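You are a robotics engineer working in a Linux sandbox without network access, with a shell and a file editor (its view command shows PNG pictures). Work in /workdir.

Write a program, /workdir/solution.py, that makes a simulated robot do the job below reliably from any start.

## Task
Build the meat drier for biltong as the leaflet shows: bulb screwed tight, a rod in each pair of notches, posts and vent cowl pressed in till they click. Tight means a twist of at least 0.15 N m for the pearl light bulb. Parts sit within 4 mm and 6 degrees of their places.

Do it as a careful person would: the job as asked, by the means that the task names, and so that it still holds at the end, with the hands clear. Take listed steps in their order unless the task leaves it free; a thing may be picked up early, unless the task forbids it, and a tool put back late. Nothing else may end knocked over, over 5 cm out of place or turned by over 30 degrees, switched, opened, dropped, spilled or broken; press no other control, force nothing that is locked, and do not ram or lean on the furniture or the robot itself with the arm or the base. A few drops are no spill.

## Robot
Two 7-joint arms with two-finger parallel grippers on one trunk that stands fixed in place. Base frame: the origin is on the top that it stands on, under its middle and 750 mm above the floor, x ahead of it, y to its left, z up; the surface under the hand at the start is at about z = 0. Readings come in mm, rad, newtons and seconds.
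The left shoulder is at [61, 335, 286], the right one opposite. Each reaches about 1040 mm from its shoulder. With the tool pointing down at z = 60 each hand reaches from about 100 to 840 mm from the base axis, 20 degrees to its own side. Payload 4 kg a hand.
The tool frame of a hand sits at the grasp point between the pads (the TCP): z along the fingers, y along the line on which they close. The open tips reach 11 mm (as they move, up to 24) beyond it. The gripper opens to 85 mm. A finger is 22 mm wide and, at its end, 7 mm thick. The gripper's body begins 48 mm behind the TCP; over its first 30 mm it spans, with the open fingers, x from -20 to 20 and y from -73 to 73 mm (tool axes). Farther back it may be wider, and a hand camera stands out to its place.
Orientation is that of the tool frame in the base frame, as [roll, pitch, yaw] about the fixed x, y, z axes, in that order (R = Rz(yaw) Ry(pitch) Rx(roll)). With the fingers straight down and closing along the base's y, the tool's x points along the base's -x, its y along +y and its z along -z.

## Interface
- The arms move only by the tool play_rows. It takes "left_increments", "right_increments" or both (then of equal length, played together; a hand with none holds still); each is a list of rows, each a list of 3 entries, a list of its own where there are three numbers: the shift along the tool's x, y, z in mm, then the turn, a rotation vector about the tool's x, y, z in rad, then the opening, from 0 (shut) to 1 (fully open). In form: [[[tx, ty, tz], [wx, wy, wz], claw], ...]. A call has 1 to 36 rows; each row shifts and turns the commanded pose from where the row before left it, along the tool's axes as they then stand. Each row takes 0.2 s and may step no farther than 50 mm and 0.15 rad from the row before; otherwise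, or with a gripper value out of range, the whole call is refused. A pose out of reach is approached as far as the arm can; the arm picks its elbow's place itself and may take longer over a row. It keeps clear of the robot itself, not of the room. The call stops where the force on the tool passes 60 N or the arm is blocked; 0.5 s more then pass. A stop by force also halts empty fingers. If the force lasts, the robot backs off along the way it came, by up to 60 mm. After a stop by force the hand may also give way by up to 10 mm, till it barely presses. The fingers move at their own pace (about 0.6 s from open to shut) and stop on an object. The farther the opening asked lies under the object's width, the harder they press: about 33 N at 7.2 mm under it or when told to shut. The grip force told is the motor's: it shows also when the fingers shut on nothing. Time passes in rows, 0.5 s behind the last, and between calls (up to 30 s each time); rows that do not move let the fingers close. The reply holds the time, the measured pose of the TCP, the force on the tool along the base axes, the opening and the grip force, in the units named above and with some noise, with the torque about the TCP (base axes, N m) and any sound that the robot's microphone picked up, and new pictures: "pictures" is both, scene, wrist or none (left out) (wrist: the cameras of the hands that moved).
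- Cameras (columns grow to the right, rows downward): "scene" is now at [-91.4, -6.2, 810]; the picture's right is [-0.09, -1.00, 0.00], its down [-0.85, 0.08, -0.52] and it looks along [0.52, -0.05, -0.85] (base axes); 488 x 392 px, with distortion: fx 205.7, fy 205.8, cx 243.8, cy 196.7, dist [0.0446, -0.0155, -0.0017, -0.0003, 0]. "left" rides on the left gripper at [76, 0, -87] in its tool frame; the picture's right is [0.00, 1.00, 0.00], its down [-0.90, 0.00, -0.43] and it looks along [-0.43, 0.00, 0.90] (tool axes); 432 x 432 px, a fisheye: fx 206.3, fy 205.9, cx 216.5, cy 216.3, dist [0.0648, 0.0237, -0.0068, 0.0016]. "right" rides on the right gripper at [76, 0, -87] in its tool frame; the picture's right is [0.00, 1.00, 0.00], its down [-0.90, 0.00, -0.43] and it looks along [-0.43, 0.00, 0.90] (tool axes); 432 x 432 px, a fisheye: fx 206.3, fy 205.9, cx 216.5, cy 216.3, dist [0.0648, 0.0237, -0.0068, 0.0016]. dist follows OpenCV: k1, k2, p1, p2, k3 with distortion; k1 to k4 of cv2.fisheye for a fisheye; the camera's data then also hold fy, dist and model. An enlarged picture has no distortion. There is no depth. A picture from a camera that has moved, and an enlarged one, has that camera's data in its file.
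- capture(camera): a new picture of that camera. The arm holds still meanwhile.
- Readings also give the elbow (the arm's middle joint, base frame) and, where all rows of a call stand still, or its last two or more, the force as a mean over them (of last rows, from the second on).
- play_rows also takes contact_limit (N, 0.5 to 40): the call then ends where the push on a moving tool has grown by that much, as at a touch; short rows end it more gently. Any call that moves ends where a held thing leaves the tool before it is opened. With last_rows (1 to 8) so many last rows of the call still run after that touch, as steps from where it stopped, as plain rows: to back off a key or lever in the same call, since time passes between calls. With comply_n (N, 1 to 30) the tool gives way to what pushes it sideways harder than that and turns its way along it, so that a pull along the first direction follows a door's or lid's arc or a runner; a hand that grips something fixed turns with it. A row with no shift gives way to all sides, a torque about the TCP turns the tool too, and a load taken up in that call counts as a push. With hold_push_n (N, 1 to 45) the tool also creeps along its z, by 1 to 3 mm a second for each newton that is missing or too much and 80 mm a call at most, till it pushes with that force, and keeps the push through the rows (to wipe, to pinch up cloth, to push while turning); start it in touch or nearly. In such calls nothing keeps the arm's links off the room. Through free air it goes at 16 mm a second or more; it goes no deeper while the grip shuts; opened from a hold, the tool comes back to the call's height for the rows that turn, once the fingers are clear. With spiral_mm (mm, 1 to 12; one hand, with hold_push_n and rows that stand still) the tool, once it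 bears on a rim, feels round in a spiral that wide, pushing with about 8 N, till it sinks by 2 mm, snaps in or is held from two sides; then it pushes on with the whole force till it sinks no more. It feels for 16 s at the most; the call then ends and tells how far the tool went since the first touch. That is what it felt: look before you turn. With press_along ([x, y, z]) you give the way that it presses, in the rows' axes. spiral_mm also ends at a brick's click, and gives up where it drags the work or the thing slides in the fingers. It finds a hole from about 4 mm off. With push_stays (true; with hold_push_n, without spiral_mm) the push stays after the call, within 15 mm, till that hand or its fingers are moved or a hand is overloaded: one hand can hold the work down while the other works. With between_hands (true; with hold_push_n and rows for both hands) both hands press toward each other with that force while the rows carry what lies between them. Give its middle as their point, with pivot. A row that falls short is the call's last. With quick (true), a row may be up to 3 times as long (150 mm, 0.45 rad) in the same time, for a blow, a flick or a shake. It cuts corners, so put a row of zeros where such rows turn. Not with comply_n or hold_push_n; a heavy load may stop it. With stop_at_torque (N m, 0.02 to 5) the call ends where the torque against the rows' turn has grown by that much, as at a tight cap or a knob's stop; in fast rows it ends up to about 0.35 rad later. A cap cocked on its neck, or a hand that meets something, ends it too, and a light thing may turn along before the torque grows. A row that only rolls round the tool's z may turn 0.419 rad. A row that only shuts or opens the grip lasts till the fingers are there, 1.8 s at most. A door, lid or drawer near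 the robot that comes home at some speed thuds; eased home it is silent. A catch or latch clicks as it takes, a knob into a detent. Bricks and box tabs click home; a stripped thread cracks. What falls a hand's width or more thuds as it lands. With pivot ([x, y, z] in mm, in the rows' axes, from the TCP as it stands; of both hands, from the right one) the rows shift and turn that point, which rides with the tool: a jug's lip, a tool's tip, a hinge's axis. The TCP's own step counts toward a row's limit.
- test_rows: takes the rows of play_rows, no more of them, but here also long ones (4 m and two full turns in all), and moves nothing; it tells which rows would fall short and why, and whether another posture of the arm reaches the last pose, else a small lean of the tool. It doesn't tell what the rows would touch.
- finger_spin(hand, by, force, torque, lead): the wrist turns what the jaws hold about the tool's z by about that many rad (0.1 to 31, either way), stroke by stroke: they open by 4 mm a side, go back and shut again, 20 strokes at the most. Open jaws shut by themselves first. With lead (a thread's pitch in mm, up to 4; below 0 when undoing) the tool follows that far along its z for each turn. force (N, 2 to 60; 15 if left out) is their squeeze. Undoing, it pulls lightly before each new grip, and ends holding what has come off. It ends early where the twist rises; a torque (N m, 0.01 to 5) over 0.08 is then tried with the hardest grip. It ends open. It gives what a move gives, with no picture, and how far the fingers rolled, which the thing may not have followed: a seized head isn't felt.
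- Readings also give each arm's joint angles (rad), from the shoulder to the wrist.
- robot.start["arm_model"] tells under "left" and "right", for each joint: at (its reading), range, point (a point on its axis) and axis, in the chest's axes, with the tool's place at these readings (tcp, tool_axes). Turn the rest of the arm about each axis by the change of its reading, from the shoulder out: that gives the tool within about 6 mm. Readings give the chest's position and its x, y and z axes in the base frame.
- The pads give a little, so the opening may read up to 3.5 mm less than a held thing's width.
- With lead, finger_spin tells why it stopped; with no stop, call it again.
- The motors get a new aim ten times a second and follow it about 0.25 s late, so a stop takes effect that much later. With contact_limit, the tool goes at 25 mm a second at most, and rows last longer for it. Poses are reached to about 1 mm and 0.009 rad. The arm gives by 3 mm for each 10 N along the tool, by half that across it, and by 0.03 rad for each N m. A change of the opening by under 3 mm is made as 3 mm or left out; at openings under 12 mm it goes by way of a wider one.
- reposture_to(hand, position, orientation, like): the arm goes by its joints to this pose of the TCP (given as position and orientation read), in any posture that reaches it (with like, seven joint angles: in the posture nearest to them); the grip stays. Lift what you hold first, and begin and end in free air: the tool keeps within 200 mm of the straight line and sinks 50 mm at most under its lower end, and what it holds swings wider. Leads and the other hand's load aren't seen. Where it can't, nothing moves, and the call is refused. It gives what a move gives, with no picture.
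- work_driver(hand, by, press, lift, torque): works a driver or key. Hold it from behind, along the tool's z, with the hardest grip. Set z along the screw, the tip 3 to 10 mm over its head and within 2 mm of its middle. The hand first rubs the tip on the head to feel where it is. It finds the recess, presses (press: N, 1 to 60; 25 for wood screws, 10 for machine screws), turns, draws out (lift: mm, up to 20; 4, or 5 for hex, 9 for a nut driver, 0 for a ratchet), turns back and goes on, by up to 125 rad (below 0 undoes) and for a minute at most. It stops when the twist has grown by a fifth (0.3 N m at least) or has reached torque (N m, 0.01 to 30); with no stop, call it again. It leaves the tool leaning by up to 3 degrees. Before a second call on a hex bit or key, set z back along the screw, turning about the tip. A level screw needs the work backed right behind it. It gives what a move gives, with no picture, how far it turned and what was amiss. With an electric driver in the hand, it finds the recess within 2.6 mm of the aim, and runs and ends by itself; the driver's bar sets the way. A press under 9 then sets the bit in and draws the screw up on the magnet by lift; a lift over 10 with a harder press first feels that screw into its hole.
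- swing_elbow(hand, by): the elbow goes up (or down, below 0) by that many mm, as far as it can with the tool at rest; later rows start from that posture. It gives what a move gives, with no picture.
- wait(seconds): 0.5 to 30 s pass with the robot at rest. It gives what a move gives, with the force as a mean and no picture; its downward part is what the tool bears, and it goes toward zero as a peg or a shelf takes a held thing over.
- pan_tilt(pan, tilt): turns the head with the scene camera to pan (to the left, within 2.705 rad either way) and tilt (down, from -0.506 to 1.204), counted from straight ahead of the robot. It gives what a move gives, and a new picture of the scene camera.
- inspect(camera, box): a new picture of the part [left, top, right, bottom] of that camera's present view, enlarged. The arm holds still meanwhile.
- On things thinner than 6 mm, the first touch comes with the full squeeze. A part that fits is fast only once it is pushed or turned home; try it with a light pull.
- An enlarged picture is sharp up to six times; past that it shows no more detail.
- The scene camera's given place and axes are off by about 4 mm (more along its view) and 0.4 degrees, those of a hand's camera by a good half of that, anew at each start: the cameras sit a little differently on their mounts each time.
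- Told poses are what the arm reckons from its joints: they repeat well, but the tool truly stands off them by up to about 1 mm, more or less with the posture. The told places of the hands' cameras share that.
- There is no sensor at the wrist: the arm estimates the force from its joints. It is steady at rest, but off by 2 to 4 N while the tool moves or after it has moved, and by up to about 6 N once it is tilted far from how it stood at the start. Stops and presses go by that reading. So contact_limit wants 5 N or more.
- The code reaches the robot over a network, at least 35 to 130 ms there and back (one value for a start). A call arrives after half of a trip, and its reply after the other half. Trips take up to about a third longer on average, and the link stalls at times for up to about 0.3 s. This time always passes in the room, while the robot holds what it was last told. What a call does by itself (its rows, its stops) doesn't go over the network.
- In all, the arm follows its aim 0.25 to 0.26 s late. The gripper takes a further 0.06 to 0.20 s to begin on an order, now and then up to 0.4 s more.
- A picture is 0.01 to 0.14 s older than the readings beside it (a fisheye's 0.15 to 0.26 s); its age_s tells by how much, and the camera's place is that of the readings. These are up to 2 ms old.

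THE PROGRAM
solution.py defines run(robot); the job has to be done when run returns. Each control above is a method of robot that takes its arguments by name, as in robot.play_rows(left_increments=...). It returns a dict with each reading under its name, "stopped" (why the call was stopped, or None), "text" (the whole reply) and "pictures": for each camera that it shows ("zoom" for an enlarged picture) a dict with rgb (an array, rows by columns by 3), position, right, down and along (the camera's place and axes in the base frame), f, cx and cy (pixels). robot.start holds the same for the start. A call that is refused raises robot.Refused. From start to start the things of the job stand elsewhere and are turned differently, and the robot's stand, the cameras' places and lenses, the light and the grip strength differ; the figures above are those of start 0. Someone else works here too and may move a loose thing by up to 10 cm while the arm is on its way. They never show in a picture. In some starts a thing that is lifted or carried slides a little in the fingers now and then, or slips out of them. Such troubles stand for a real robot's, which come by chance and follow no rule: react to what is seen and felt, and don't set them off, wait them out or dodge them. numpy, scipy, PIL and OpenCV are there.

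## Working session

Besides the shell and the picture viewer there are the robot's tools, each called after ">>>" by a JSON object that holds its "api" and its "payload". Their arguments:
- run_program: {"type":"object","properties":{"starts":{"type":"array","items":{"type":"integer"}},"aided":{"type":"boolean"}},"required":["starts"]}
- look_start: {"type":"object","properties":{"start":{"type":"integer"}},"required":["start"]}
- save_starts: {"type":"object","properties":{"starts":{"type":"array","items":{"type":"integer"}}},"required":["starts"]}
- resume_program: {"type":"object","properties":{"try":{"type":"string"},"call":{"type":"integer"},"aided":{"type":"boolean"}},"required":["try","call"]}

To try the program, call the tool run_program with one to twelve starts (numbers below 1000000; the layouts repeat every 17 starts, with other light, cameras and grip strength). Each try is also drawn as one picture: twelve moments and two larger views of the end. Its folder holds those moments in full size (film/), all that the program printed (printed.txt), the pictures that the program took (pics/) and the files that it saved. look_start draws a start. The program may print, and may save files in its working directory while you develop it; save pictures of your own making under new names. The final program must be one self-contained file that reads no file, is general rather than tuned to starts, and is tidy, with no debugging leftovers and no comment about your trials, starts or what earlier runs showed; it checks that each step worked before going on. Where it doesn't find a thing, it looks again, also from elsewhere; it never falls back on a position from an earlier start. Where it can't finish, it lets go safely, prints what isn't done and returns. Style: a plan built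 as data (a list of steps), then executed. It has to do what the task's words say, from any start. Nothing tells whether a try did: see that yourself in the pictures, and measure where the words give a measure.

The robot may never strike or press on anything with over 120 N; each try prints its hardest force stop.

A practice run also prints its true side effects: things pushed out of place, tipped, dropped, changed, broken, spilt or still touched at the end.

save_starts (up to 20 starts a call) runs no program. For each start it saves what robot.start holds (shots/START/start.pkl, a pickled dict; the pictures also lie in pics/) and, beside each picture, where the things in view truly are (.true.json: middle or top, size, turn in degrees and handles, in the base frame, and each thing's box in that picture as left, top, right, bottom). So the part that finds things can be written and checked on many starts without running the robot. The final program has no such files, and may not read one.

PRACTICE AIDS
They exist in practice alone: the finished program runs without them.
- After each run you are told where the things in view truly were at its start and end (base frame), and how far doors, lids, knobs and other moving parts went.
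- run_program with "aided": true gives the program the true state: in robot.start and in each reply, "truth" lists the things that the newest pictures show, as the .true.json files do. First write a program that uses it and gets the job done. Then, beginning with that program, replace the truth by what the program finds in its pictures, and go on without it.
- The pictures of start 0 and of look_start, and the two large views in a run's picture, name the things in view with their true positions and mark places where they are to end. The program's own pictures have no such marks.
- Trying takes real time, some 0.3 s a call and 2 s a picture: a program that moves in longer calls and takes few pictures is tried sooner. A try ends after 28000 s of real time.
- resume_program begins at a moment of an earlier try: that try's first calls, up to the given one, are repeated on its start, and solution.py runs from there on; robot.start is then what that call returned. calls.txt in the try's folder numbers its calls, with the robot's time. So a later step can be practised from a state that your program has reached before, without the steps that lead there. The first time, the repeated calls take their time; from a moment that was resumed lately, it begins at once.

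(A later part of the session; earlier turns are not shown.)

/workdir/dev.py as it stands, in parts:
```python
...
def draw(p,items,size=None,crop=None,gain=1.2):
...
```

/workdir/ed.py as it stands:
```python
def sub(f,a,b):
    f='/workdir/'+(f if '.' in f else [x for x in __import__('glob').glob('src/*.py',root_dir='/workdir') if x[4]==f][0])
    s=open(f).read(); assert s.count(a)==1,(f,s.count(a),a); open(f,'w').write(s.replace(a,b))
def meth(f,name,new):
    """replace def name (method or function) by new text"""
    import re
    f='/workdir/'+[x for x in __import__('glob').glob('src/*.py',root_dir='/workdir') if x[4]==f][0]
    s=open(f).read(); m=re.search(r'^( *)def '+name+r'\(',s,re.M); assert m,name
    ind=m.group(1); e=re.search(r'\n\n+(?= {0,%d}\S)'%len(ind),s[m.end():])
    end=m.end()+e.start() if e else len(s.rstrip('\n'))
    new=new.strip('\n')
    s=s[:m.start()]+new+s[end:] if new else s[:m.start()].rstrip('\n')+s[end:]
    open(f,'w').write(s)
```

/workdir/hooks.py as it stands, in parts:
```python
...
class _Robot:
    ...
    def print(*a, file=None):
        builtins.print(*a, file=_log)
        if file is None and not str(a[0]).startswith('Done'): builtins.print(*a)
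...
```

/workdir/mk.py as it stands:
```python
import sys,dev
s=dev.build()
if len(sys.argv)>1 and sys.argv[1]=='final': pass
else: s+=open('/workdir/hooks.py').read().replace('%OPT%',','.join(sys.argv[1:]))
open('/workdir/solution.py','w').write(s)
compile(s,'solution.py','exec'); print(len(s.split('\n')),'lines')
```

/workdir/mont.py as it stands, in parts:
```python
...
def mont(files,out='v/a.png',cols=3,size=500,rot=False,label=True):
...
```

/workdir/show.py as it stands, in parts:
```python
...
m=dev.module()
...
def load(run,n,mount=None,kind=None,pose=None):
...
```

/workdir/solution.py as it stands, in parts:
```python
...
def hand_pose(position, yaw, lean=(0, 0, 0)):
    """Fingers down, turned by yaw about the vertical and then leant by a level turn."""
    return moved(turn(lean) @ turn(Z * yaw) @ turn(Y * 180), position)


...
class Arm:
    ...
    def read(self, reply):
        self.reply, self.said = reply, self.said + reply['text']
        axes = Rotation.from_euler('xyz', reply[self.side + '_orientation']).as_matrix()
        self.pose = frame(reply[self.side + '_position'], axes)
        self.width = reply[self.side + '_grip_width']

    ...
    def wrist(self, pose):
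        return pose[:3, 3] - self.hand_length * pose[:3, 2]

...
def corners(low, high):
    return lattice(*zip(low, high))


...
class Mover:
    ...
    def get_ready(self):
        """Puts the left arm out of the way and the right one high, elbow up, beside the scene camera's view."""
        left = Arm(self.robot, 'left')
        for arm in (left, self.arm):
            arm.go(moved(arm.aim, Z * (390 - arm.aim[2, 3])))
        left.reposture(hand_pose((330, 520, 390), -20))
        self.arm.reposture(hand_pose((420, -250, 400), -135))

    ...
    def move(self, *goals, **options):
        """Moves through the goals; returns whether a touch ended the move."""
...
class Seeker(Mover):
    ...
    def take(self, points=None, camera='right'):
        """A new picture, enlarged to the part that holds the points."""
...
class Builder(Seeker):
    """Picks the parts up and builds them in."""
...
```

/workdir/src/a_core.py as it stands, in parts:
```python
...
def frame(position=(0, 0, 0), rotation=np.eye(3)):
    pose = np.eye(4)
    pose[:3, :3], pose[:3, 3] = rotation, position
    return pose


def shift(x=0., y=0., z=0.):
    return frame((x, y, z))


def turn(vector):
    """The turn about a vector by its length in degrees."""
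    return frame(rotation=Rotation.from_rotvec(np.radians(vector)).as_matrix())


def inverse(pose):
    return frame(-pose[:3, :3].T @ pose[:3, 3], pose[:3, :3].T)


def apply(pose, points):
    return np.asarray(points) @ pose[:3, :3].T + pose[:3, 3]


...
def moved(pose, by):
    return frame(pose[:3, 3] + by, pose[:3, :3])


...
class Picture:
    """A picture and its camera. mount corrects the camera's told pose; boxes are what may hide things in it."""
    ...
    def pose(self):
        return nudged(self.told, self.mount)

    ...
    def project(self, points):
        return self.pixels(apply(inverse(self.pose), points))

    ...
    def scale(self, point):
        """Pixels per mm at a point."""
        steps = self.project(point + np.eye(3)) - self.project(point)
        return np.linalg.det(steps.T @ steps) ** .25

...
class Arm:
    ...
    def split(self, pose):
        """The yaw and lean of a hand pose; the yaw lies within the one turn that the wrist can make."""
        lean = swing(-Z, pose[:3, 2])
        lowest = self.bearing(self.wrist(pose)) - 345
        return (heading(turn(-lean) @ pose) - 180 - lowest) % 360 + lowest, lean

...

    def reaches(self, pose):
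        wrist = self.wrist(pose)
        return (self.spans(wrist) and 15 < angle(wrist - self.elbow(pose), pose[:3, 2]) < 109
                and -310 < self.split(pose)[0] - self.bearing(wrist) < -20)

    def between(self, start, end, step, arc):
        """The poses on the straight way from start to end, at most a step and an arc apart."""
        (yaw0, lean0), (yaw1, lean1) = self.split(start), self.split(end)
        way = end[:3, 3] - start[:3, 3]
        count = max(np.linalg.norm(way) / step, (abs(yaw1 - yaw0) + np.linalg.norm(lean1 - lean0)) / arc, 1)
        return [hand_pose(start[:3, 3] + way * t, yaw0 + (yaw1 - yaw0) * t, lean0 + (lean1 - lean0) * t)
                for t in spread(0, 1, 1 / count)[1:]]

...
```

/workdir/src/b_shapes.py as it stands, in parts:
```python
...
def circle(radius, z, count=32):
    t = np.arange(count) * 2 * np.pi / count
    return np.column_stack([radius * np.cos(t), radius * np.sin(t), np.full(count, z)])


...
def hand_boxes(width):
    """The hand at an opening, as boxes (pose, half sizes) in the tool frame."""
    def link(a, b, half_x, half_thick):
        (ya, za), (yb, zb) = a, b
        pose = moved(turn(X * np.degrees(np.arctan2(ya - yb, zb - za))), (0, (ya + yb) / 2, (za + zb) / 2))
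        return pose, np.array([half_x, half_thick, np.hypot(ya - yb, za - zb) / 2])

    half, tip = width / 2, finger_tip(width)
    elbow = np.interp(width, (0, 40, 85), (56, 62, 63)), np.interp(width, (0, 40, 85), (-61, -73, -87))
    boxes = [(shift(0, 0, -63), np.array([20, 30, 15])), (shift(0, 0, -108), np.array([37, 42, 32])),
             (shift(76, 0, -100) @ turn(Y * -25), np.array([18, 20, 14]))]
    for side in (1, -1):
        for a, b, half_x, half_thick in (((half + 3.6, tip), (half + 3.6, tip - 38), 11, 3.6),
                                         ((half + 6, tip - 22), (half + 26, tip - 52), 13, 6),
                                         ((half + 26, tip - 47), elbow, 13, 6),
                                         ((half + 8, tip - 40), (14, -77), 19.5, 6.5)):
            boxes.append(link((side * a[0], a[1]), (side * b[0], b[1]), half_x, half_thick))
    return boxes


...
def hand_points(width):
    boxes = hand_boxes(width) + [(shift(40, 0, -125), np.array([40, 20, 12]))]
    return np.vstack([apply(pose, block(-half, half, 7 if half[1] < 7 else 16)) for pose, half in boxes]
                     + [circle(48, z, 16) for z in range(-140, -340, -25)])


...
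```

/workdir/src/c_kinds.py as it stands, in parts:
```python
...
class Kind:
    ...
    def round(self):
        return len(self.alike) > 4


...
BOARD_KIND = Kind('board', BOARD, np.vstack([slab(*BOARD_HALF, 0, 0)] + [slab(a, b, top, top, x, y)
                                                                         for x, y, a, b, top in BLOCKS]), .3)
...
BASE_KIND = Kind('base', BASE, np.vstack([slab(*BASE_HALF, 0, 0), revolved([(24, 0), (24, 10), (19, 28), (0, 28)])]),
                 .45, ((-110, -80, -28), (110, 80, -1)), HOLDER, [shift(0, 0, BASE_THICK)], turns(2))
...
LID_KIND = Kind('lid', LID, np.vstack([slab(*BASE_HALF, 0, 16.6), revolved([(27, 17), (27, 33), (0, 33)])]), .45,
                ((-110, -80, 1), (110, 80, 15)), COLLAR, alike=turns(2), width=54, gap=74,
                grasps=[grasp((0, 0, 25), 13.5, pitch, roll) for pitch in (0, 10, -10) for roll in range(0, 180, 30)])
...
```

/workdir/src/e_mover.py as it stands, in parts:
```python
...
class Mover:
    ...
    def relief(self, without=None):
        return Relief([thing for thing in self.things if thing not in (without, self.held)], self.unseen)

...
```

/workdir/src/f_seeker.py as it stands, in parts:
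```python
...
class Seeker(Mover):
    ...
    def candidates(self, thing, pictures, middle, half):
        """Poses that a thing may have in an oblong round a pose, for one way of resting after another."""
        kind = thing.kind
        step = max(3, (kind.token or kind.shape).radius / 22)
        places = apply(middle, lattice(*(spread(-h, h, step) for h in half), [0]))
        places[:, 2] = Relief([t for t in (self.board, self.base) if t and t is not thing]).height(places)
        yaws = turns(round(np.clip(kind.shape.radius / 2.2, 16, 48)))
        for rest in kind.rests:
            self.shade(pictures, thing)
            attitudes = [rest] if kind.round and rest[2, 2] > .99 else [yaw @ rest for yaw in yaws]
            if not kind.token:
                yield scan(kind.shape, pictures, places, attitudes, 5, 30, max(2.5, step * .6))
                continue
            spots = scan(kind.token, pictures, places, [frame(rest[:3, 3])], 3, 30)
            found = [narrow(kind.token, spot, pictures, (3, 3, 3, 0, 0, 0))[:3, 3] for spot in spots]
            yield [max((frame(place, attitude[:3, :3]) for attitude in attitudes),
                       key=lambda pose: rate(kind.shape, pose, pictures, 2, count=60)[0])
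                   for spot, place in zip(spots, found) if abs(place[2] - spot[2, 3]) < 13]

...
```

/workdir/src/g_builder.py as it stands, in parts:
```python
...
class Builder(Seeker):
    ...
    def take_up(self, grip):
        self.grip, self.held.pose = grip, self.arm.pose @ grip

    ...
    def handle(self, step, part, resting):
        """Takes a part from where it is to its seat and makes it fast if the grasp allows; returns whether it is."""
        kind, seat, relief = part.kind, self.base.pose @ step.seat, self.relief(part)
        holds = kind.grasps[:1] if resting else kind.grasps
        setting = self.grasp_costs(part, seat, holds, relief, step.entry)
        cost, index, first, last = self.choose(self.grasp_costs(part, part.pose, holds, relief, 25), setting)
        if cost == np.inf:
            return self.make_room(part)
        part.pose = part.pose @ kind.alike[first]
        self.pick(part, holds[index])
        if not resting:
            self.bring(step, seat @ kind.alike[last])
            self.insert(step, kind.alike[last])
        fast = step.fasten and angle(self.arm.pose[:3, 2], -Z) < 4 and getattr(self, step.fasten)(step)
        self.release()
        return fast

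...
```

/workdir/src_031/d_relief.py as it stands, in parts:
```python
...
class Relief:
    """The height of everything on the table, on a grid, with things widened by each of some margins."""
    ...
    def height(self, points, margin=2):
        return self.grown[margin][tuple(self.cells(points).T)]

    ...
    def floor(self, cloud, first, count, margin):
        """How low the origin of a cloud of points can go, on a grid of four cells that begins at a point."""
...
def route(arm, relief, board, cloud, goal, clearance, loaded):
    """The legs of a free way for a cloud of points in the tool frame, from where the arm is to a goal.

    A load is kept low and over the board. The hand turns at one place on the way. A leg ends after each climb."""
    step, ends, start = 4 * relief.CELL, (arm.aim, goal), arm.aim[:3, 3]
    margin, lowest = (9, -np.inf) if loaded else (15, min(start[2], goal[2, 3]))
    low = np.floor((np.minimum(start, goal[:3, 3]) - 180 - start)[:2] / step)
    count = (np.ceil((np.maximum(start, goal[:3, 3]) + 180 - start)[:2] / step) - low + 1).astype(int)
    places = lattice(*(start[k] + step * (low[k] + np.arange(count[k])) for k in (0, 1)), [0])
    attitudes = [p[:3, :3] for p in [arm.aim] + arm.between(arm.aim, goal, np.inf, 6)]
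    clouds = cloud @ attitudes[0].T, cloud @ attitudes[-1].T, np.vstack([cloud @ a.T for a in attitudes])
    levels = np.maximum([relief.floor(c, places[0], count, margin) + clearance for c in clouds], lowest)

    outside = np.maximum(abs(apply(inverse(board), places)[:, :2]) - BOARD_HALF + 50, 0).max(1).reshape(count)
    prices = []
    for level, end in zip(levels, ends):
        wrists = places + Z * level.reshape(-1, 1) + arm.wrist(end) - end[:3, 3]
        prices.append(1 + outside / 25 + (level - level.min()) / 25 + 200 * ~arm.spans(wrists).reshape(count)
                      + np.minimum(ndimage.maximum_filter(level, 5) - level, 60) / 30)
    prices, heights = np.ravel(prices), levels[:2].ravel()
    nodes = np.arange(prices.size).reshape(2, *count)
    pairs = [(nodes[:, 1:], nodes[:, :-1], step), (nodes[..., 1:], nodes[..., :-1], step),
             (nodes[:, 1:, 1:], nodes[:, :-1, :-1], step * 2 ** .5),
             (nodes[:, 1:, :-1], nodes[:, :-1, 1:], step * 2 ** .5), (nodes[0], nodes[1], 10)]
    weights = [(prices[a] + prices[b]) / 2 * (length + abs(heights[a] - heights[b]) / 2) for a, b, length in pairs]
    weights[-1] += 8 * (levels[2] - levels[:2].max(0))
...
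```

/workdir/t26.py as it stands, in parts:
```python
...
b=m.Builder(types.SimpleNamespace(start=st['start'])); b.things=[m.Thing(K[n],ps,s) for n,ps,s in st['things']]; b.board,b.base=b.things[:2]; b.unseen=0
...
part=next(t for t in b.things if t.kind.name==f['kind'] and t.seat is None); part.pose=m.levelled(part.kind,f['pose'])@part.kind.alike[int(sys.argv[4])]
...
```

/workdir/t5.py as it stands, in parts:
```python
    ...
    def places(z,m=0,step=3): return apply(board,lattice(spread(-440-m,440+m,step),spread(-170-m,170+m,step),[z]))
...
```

```bash
cd /workdir; cat >> t26.py <<'E'
print()
seen=set()
rng=np.random.default_rng(0)
for k in range(30):
    b.arm.aim=m.moved(p.tool,rng.uniform(-.8,.8,3))
    way=sum(m.route(b.arm,relief,b.board.pose,cloud,goal,15,False),[])
    poses=[b.arm.aim]
    for g in way: poses+=b.arm.between(poses[-1],g,40,8)
    key=tuple(np.round(m.apply(I,poses[min(24,len(poses)-1)][:3,3])/5))
    if key not in seen: seen.add(key); print(len(poses)+3,[(np.round(m.apply(I,q[:3,3])).astype(int).tolist(),round(b.arm.split(q)[0])) for q in way])
E
python3 t26.py 036_start50 11 277 24 | tail -n +2; cp runs/036_start50/film/09_814s.png /tmp/x.png; python3 -c "
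import cv2; print(cv2.imread('/tmp/x.png').shape)"; python3 show.py 036_start50 277 278
```

```text
35 [([-140, -14, 252], -106), ([-146, -19, 252], -106), ([-146, -19, 236], -106), ([-157, -19, 236], -106), ([-157, -19, 218], -106), ([-168, -19, 218], -106), ([-168, -19, 71], -106), ([-191, -19, 71], -106), ([-191, -53, 71], -106), ([-179, -65, 71], -106), ([-179, -65, 71], -106), ([-179, -65, 71], -45), ([-179, -65, 71], -45), ([-123, -110, 71], -45), ([-4, -104, 71], -45), ([-1, -102, 71], -45), ([-1, -102, 68], -45)]
35 [([-139, -14, 253], -106), ([-144, -19, 253], -106), ([-144, -19, 242], -106), ([-150, -25, 242], -106), ([-150, -25, 230], -106), ([-161, -25, 230], -106), ([-161, -25, 207], -106), ([-161, -25, 207], -45), ([-161, -25, 207], -45), ([-167, -31, 207], -45), ([-167, -31, 176], -45), ([-167, -42, 176], -45), ([-167, -42, 71], -45), ([-167, -65, 71], -45), ([-122, -110, 71], -45), ([-3, -104, 71], -45), ([-1, -102, 71], -45), ([-1, -102, 68], -45)]
35 [([-139, -14, 253], -106), ([-145, -19, 253], -106), ([-145, -19, 242], -106), ([-151, -25, 242], -106), ([-151, -25, 230], -106), ([-162, -25, 230], -106), ([-162, -25, 207], -106), ([-162, -25, 207], -45), ([-162, -25, 207], -45), ([-168, -31, 207], -45), ([-168, -31, 176], -45), ([-168, -42, 176], -45), ([-168, -42, 71], -45), ([-168, -64, 71], -45), ([-122, -110, 71], -45), ([-4, -104, 71], -45), ([-1, -102, 71], -45), ([-1, -102, 68], -45)]
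(400, 640, 3)
```

View /workdir/runs/036_start50/film/09_814s.png

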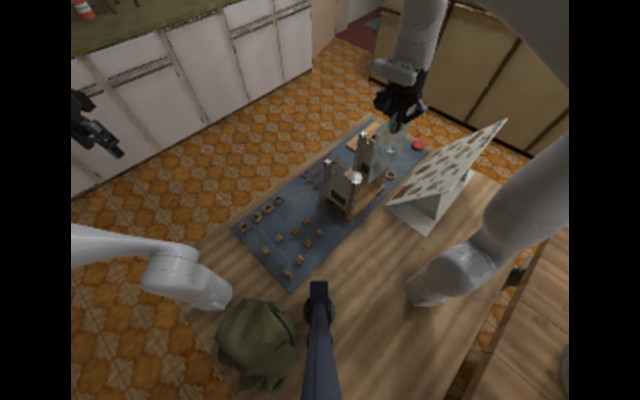

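```bash
cd /workdir; cat > wrist.py <<'E'
import pickle
exec(open('/workdir/solution_src.py').read())
def run(robot):
    b = Builder(robot); b.get_ready(); out = []
    for yaw in (-135, -180, -225, -270, -90, -45, 0, 25):
        b.move(hand_pose((430, -60, 250), yaw), rest=3)
        p = b.take(apply(b.arm.pose, corners((-110, -110, -330), (110, 110, -20))), 'scene')
        out.append((p.data, b.arm.pose, b.arm.reply['right_joint angles']))
    pickle.dump((out, robot.start['arm_model']), open('wrist.pkl', 'wb'))
E
python3 mk.py final; python3 - <<'E'
s=open('/workdir/solution.py').read(); w=open('/workdir/wrist.py').read().replace("exec(open('/workdir/solution_src.py').read())","")
open('/workdir/solution.py','w').write(s+w.replace('250), yaw','330), yaw'))
E
```

```text
1669 lines
```

>>> {"api": "run_program", "payload": {"starts": [0], "aided": true}}

```text
start 0: the program ran to its end; ended at 38 s after 20 calls; force stops 0; side effects: none; picture: runs/038_start0/film.png
truly, at the start (base frame, mm): bulb guard middle [598.0, -371.0, 59.0], turned 135.0 degrees; end panel middle [285.0, 19.0, 111.0], turned 135.0 degrees; clear side pane middle [203.0, 101.0, 111.0], turned 135.0 degrees; end panel middle [246.0, 58.0, 111.0], turned 135.0 degrees; clear side pane middle [161.0, 143.0, 111.0], turned 135.0 degrees; hanging rod middle [527.0, -52.0, 28.0], turned 135.0 degrees; hanging rod middle [557.0, -22.0, 28.0], turned 135.0 degrees; hanging rod middle [587.0, 7.0, 28.0], turned 135.0 degrees; drier lid middle [775.0, -280.0, 29.0], turned 153.0 degrees; pearl light bulb middle [527.0, -314.0, 47.0], turned 135.0 degrees; corner post middle [410.0, 156.0, 121.0], turned 135.0 degrees; corner post middle [370.0, 195.0, 121.0],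 turned 135.0 degrees; corner post middle [331.0, 235.0, 121.0], turned 135.0 degrees; corner post middle [291.0, 274.0, 121.0], turned 135.0 degrees; vent cowl middle [699.0, -482.0, 28.0], turned 77.0 degrees; meat drier leaflet middle [421.0, -469.0, 133.0], turned 127.0 degrees
truly, at the end (base frame, mm): bulb guard middle [598.0, -371.0, 59.0], turned 135.0 degrees; end panel middle [285.0, 19.0, 111.0], turned 135.0 degrees; clear side pane middle [203.0, 101.0, 111.0], turned 135.0 degrees; end panel middle [246.0, 58.0, 111.0], turned 135.0 degrees; clear side pane middle [161.0, 143.0, 111.0], turned 135.0 degrees; hanging rod middle [527.0, -52.0, 28.0], turned 135.0 degrees; hanging rod middle [557.0, -22.0, 28.0], turned 135.0 degrees; hanging rod middle [587.0, 7.0, 28.0], turned 135.0 degrees; drier lid middle [775.0, -280.0, 29.0], turned 153.0 degrees; pearl light bulb middle [527.0, -314.0, 47.0], turned 135.0 degrees; corner post middle [410.0, 156.0, 121.0], turned 135.0 degrees; corner post middle [370.0, 195.0, 121.0], turned 135.0 degrees; corner post middle [331.0, 235.0, 121.0], turned 135.0 degrees; corner post middle [291.0, 274.0, 121.0], turned 135.0 degrees; vent cowl middle [699.0, -482.0, 28.0], turned 77.0 degrees; drier base middle [438.0, -141.0, 40.0], turned 135.0 degrees
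```

```bash
cd /workdir; cat > t27.py <<'E'
from show import *
import dev,glob
np.set_printoptions(precision=0,suppress=True,linewidth=200)
out,am=pickle.load(open(sorted(glob.glob('runs/*/wrist.pkl'))[-1],'rb'))
a=am['right']; T=m.frame(a['tcp'],np.array(a['tool_axes']).T); print(m.apply(m.inverse(T),a['point'])[3:],np.array(a['axis'])[3:]@T[:3,:3])
ims=[]
for d,tool,J in out:
    p=m.Picture(d); im=dev.draw(p,[],450,gain=1.5); k=450/p.size[0]
    pts=m.hand_points(85); pts=pts[pts[:,2]<-95]
    for q in p.project(m.apply(tool,pts))*k: cv2.circle(im,tuple(np.rint(q).astype(int).tolist()),1,(0,255,0),-1)
    for ax,c in ((m.X,(0,0,255)),(m.Y,(255,0,0))):
        q=np.rint(p.project(m.apply(tool,[[0,0,-160],ax*100-m.Z*160]))*k).astype(int); cv2.line(im,q[0].tolist(),q[1].tolist(),c,1)
    ims.append(im)
mont.mont(ims,cols=4,size=450)
E
python3 t27.py
```

```text
[[ 239. -200. -354.]
 [  81.  -66. -326.]
 [  -0.   -0. -310.]
 [   0.   -0. -142.]] [[ 0.  1. -1.]
 [ 1. -1. -0.]
 [ 1.  1. -0.]
 [ 0. -0. -1.]]
```

View /workdir/v/a.png

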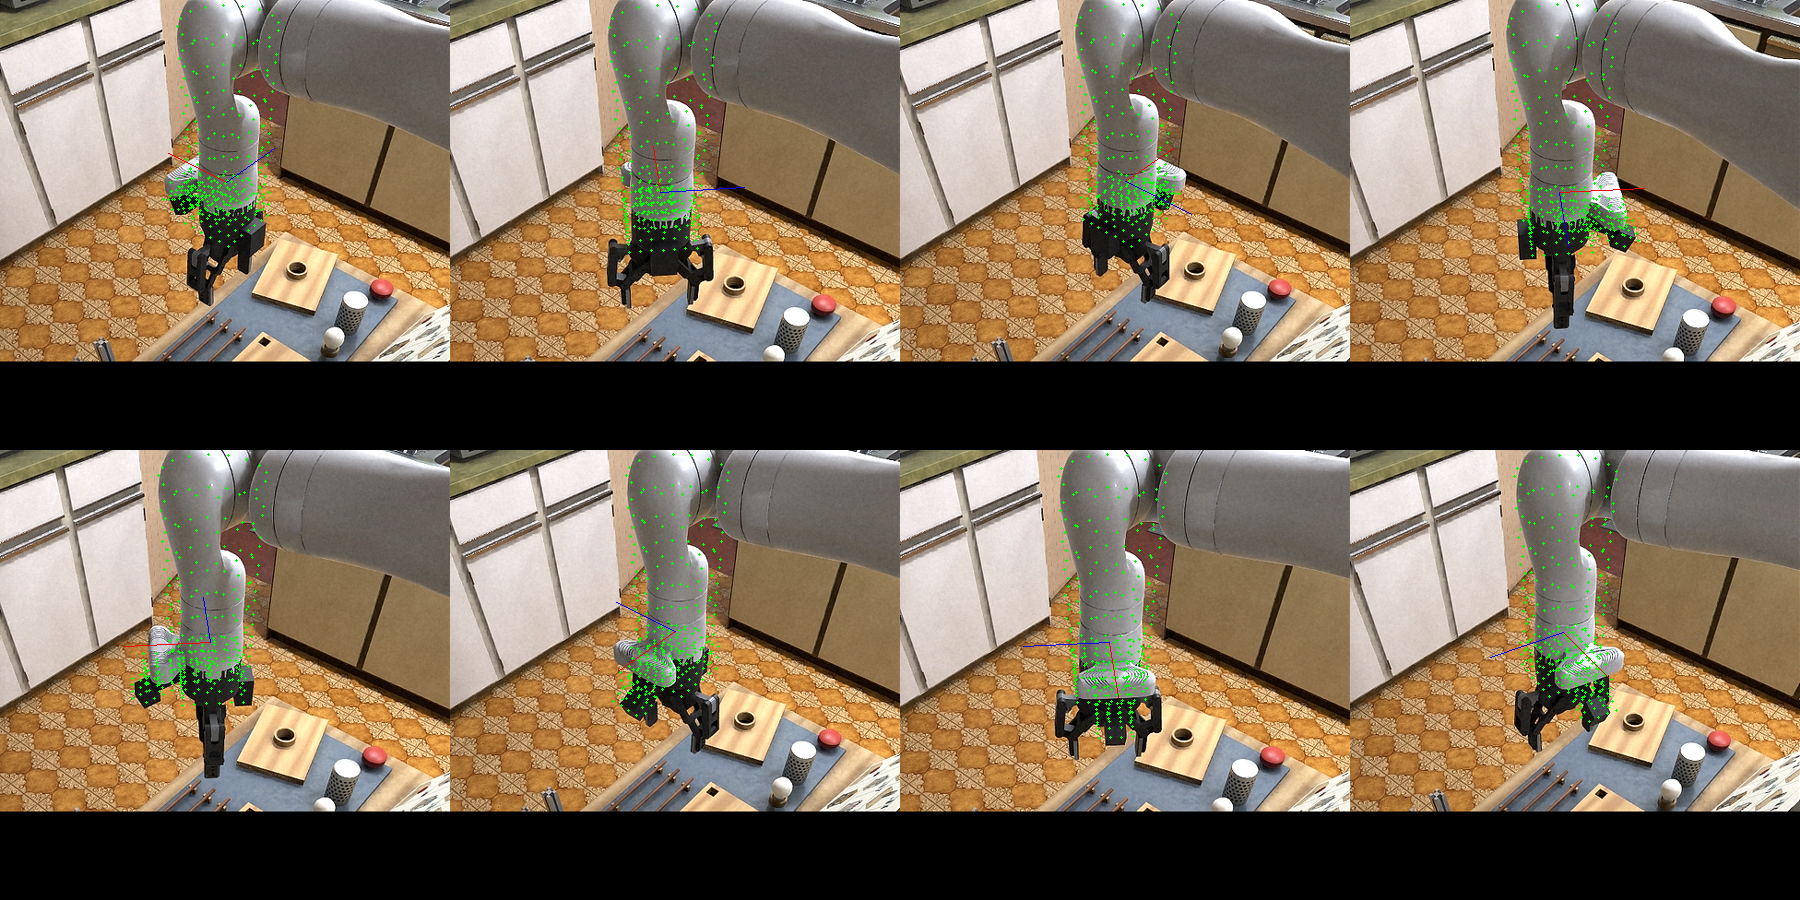

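```bash
cd /workdir; cat > t28.py <<'E'
from show import *
import dev,glob,itertools
out,am=pickle.load(open(sorted(glob.glob('runs/*/wrist.pkl'))[-1],'rb'))
boxes=eval(sys.argv[1]); ims=[]
for i in (3,4,6,1):
    d,tool,J=out[i]; p=m.Picture(d); c=m.apply(tool,(0,0,-115)); S=450; r=125*p.scale(c); o=p.project(c)-r; k=S/2/r
    im=dev.draw(p,[],S,crop=(c,125),gain=1.8)
    for lo,hi in boxes:
        C=m.corners(lo,hi); q=(p.project(m.apply(tool,C))-o)*k
        for a,b in itertools.combinations(range(8),2):
            if (C[a]!=C[b]).sum()==1: cv2.line(im,np.rint(q[a]).astype(int).tolist(),np.rint(q[b]).astype(int).tolist(),(0,255,0),1)
    ims.append(im)
mont.mont(ims,cols=4,size=450)
E
python3 t28.py "[((42,-46,-166),(70,46,-140)),((-56,-22,-118),(-37,22,-76))]"
```

```text
(no output)
```

View /workdir/v/a.png

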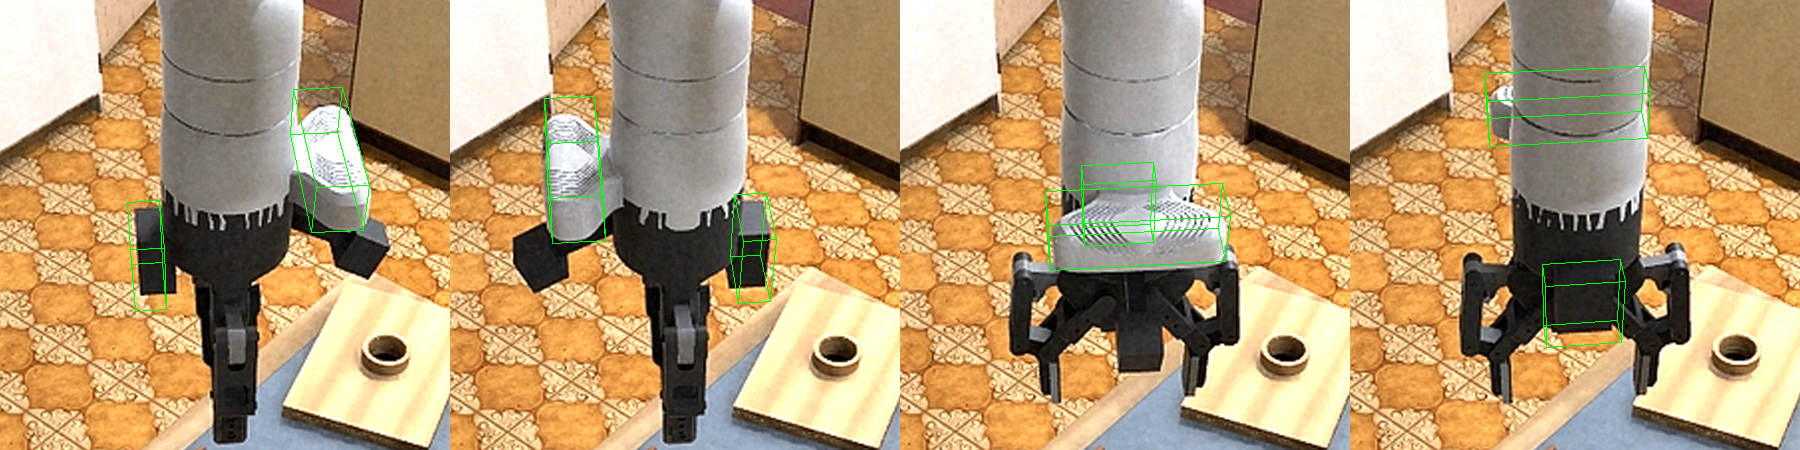

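```bash
cd /workdir; python3 - <<'E'
from ed import *
sub('b',"""             (shift(76, 0, -100) @ turn(Y * -25), np.array([18, 20, 14]))]""",
"""             (shift(76, 0, -100) @ turn(Y * -25), np.array([18, 20, 14])),
             (shift(56, 0, -153), np.array([15, 47, 14])), (shift(-43, 0, -102), np.array([12, 21, 17]))]""")
sub('a',"""    def reaches(self, pose):""","""    def ceiling(self, places, pose):
        \"\"\"How high the hand can go with ease over some places, turned as in a pose.\"\"\"
        way = places + self.wrist(pose) - pose[:3, 3] - self.shoulder
        spare = (self.upper_arm + self.forearm - 45) ** 2 - (way[:, :2] ** 2).sum(1)
        return np.sqrt(np.maximum(spare, 0)) - way[:, 2]

    def reaches(self, pose):""")
sub('d','''    A load is kept low and over the board. The hand turns at one place on the way. A leg ends after each climb."""''',
'''    A load is kept low, the empty hand high, and both over the board. The hand turns at one place on the way.
    A leg ends after each climb."""''')
sub('d',"""    margin, lowest = (9, -np.inf) if loaded else (15, min(start[2], goal[2, 3]))
""","")
sub('d',"""    levels = np.maximum([relief.floor(c, places[0], count, margin) + clearance for c in clouds], lowest)
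""","""    levels = np.array([relief.floor(c, places[0], count, 9 if loaded else 15) + clearance for c in clouds])
    lowest = levels[:2].min((1, 2))
    if not loaded:
        lowest = [np.minimum(arm.ceiling(places, end), max(start[2], goal[2, 3])).reshape(count) for end in ends]
        levels = np.maximum(levels, np.minimum(*lowest))
""")
sub('d',"""    for level, end in zip(levels, ends):""","""    for level, least, end in zip(levels, lowest, ends):""")
sub('d',"""(level - level.min()) / 25 + 200""","""abs(level - least) / 25 + 200""")
sub('g',"""and getattr(self, step.fasten)(step)
""","""and getattr(self, step.fasten)(step)
        self.take_up(inverse(self.arm.pose) @ moved(part.pose, Z * max(-self.height(step), 0)))
""")
sub('f',"""        places[:, 2] = Relief([t for t in (self.board, self.base) if t and t is not thing]).height(places)""",
"""        places[:, 2] = Relief([other for other in self.things if other is not thing
                               and other.kind in (BOARD_KIND, BASE_KIND, LID_KIND)]).height(places)""")
E
python3 t26.py 036_start50 11 277 24 | cut -c1-700; sed -n '/^def route/,/last = /p' src/d_relief.py | head -40
```

```text
0 [-139.  -14.  269.] yaw -106 gap 42 | 1 [-139.  -14.  269.] yaw -106 gap 42 | 2 [-139.  -25.  269.] yaw -106 gap 52 | 3 [-122.  -42.  269.] yaw -106 gap 45 | 4 [-106.  -59.  269.] yaw -106 gap 104 | 5 [-83. -59. 269.] yaw -106 gap 102 | 6 [-83. -59. 269.] yaw -106 gap 102 | 7 [-83. -59. 269.] yaw -99 gap 102 | 8 [-83. -59. 269.] yaw -92 gap 90 | 9 [-83. -59. 269.] yaw -85 gap 89 | 10 [-83. -59. 269.] yaw -79 gap 77 | 11 [-83. -59. 269.] yaw -72 gap 64 | 12 [-83. -59. 269.] yaw -65 gap 58 | 13 [-83. -59. 269.] yaw -58 gap 58 | 14 [-83. -59. 269.] yaw -52 gap 58 | 15 [-83. -59. 269.] yaw -45 gap 59 | 16 [-83. -59.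 269.] yaw -45 gap 59 | 17 [-55. -87. 269.] yaw -45 gap 213 | 18 [-21. -87. 269

29 [([-140, -14, 268], -106), ([-140, -25, 268], -106), ([-106, -59, 268], -106), ([-83, -59, 268], -106), ([-83, -59, 268], -106), ([-83, -59, 268], -45), ([-83, -59, 268], -45), ([-55, -87, 268], -45), ([-21, -87, 268], -45), ([-4, -104, 268], -45), ([-1, -102, 268], -45), ([-1, -102, 68], -45)]
30 [([-139, -14, 269], -106), ([-139, -25, 269], -106), ([-99, -65, 269], -106), ([-76, -65, 269], -106), ([-76, -65, 269], -106), ([-76, -65, 269], -45), ([-76, -65, 269], -45), ([-54, -87, 269], -45), ([-20, -87, 269], -45), ([-3, -104, 269], -45), ([-1, -102, 269], -45), ([-1, -102, 68], -45)]
29 [([-139, -14, 269], -106), ([-139, -37, 269], -106), ([-139, -37, 269], -106), ([-139, -37, 269], -45), ([-139, -37, 269], -45), ([-116, -60, 269], -45), ([-82, -60, 269], -45), ([-54, -88, 269], -45), ([-20, -88, 269], -45), ([-3, -105, 269], -45), ([-1, -102, 269], -45), ([-1, -102, 68], -45)]
def route(arm, relief, board, cloud, goal, clearance, loaded):
    """The legs of a free way for a cloud of points in the tool frame, from where the arm is to a goal.

    A load is kept low, the empty hand high, and both over the board. The hand turns at one place on the way.
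    A leg ends after each climb."""
    step, ends, start = 4 * relief.CELL, (arm.aim, goal), arm.aim[:3, 3]
    low = np.floor((np.minimum(start, goal[:3, 3]) - 180 - start)[:2] / step)
    count = (np.ceil((np.maximum(start, goal[:3, 3]) + 180 - start)[:2] / step) - low + 1).astype(int)
    places = lattice(*(start[k] + step * (low[k] + np.arange(count[k])) for k in (0, 1)), [0])
    attitudes = [p[:3, :3] for p in [arm.aim] + arm.between(arm.aim, goal, np.inf, 6)]
    clouds = cloud @ attitudes[0].T, cloud @ attitudes[-1].T, np.vstack([cloud @ a.T for a in attitudes])
    levels = np.array([relief.floor(c, places[0], count, 9 if loaded else 15) + clearance for c in clouds])
    lowest = levels[:2].min((1, 2))
    if not loaded:
        lowest = [np.minimum(arm.ceiling(places, end), max(start[2], goal[2, 3])).reshape(count) for end in ends]
        levels = np.maximum(levels, np.minimum(*lowest))

    outside = np.maximum(abs(apply(inverse(board), places)[:, :2]) - BOARD_HALF + 50, 0).max(1).reshape(count)
    prices = []
    for level, least, end in zip(levels, lowest, ends):
        wrists = places + Z * level.reshape(-1, 1) + arm.wrist(end) - end[:3, 3]
        prices.append(1 + outside / 25 + abs(level - least) / 25 + 200 * ~arm.spans(wrists).reshape(count)
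                      + np.minimum(ndimage.maximum_filter(level, 5) - level, 60) / 30)
    prices, heights = np.ravel(prices), levels[:2].ravel()
    nodes = np.arange(prices.size).reshape(2, *count)
    pairs = [(nodes[:, 1:], nodes[:, :-1], step), (nodes[..., 1:], nodes[..., :-1], step),
             (nodes[:, 1:, 1:], nodes[:, :-1, :-1], step * 2 ** .5),
             (nodes[:, 1:, :-1], nodes[:, :-1, 1:], step * 2 ** .5), (nodes[0], nodes[1], 10)]
    weights = [(prices[a] + prices[b]) / 2 * (length + abs(heights[a] - heights[b]) / 2) for a, b, length in pairs]
    weights[-1] += 8 * (levels[2] - levels[:2].max(0))
    links = tuple(np.concatenate([pair[k].ravel() for pair in pairs]) for k in (0, 1))
    graph = sparse.csr_matrix((np.concatenate([w.ravel() for w in weights]), links), (prices.size,) * 2)
    first, last = (nodes[k][tuple((np.rint((end[:2, 3] - start[:2]) / step) - low).astype(int))]
```

```bash
cd /workdir; python3 mk.py; du -sh runs; df -h /workdir | tail -1
```

```text
1840 lines
5.0G	runs
/dev/vda        252G  6.4G   75G   8% /
```

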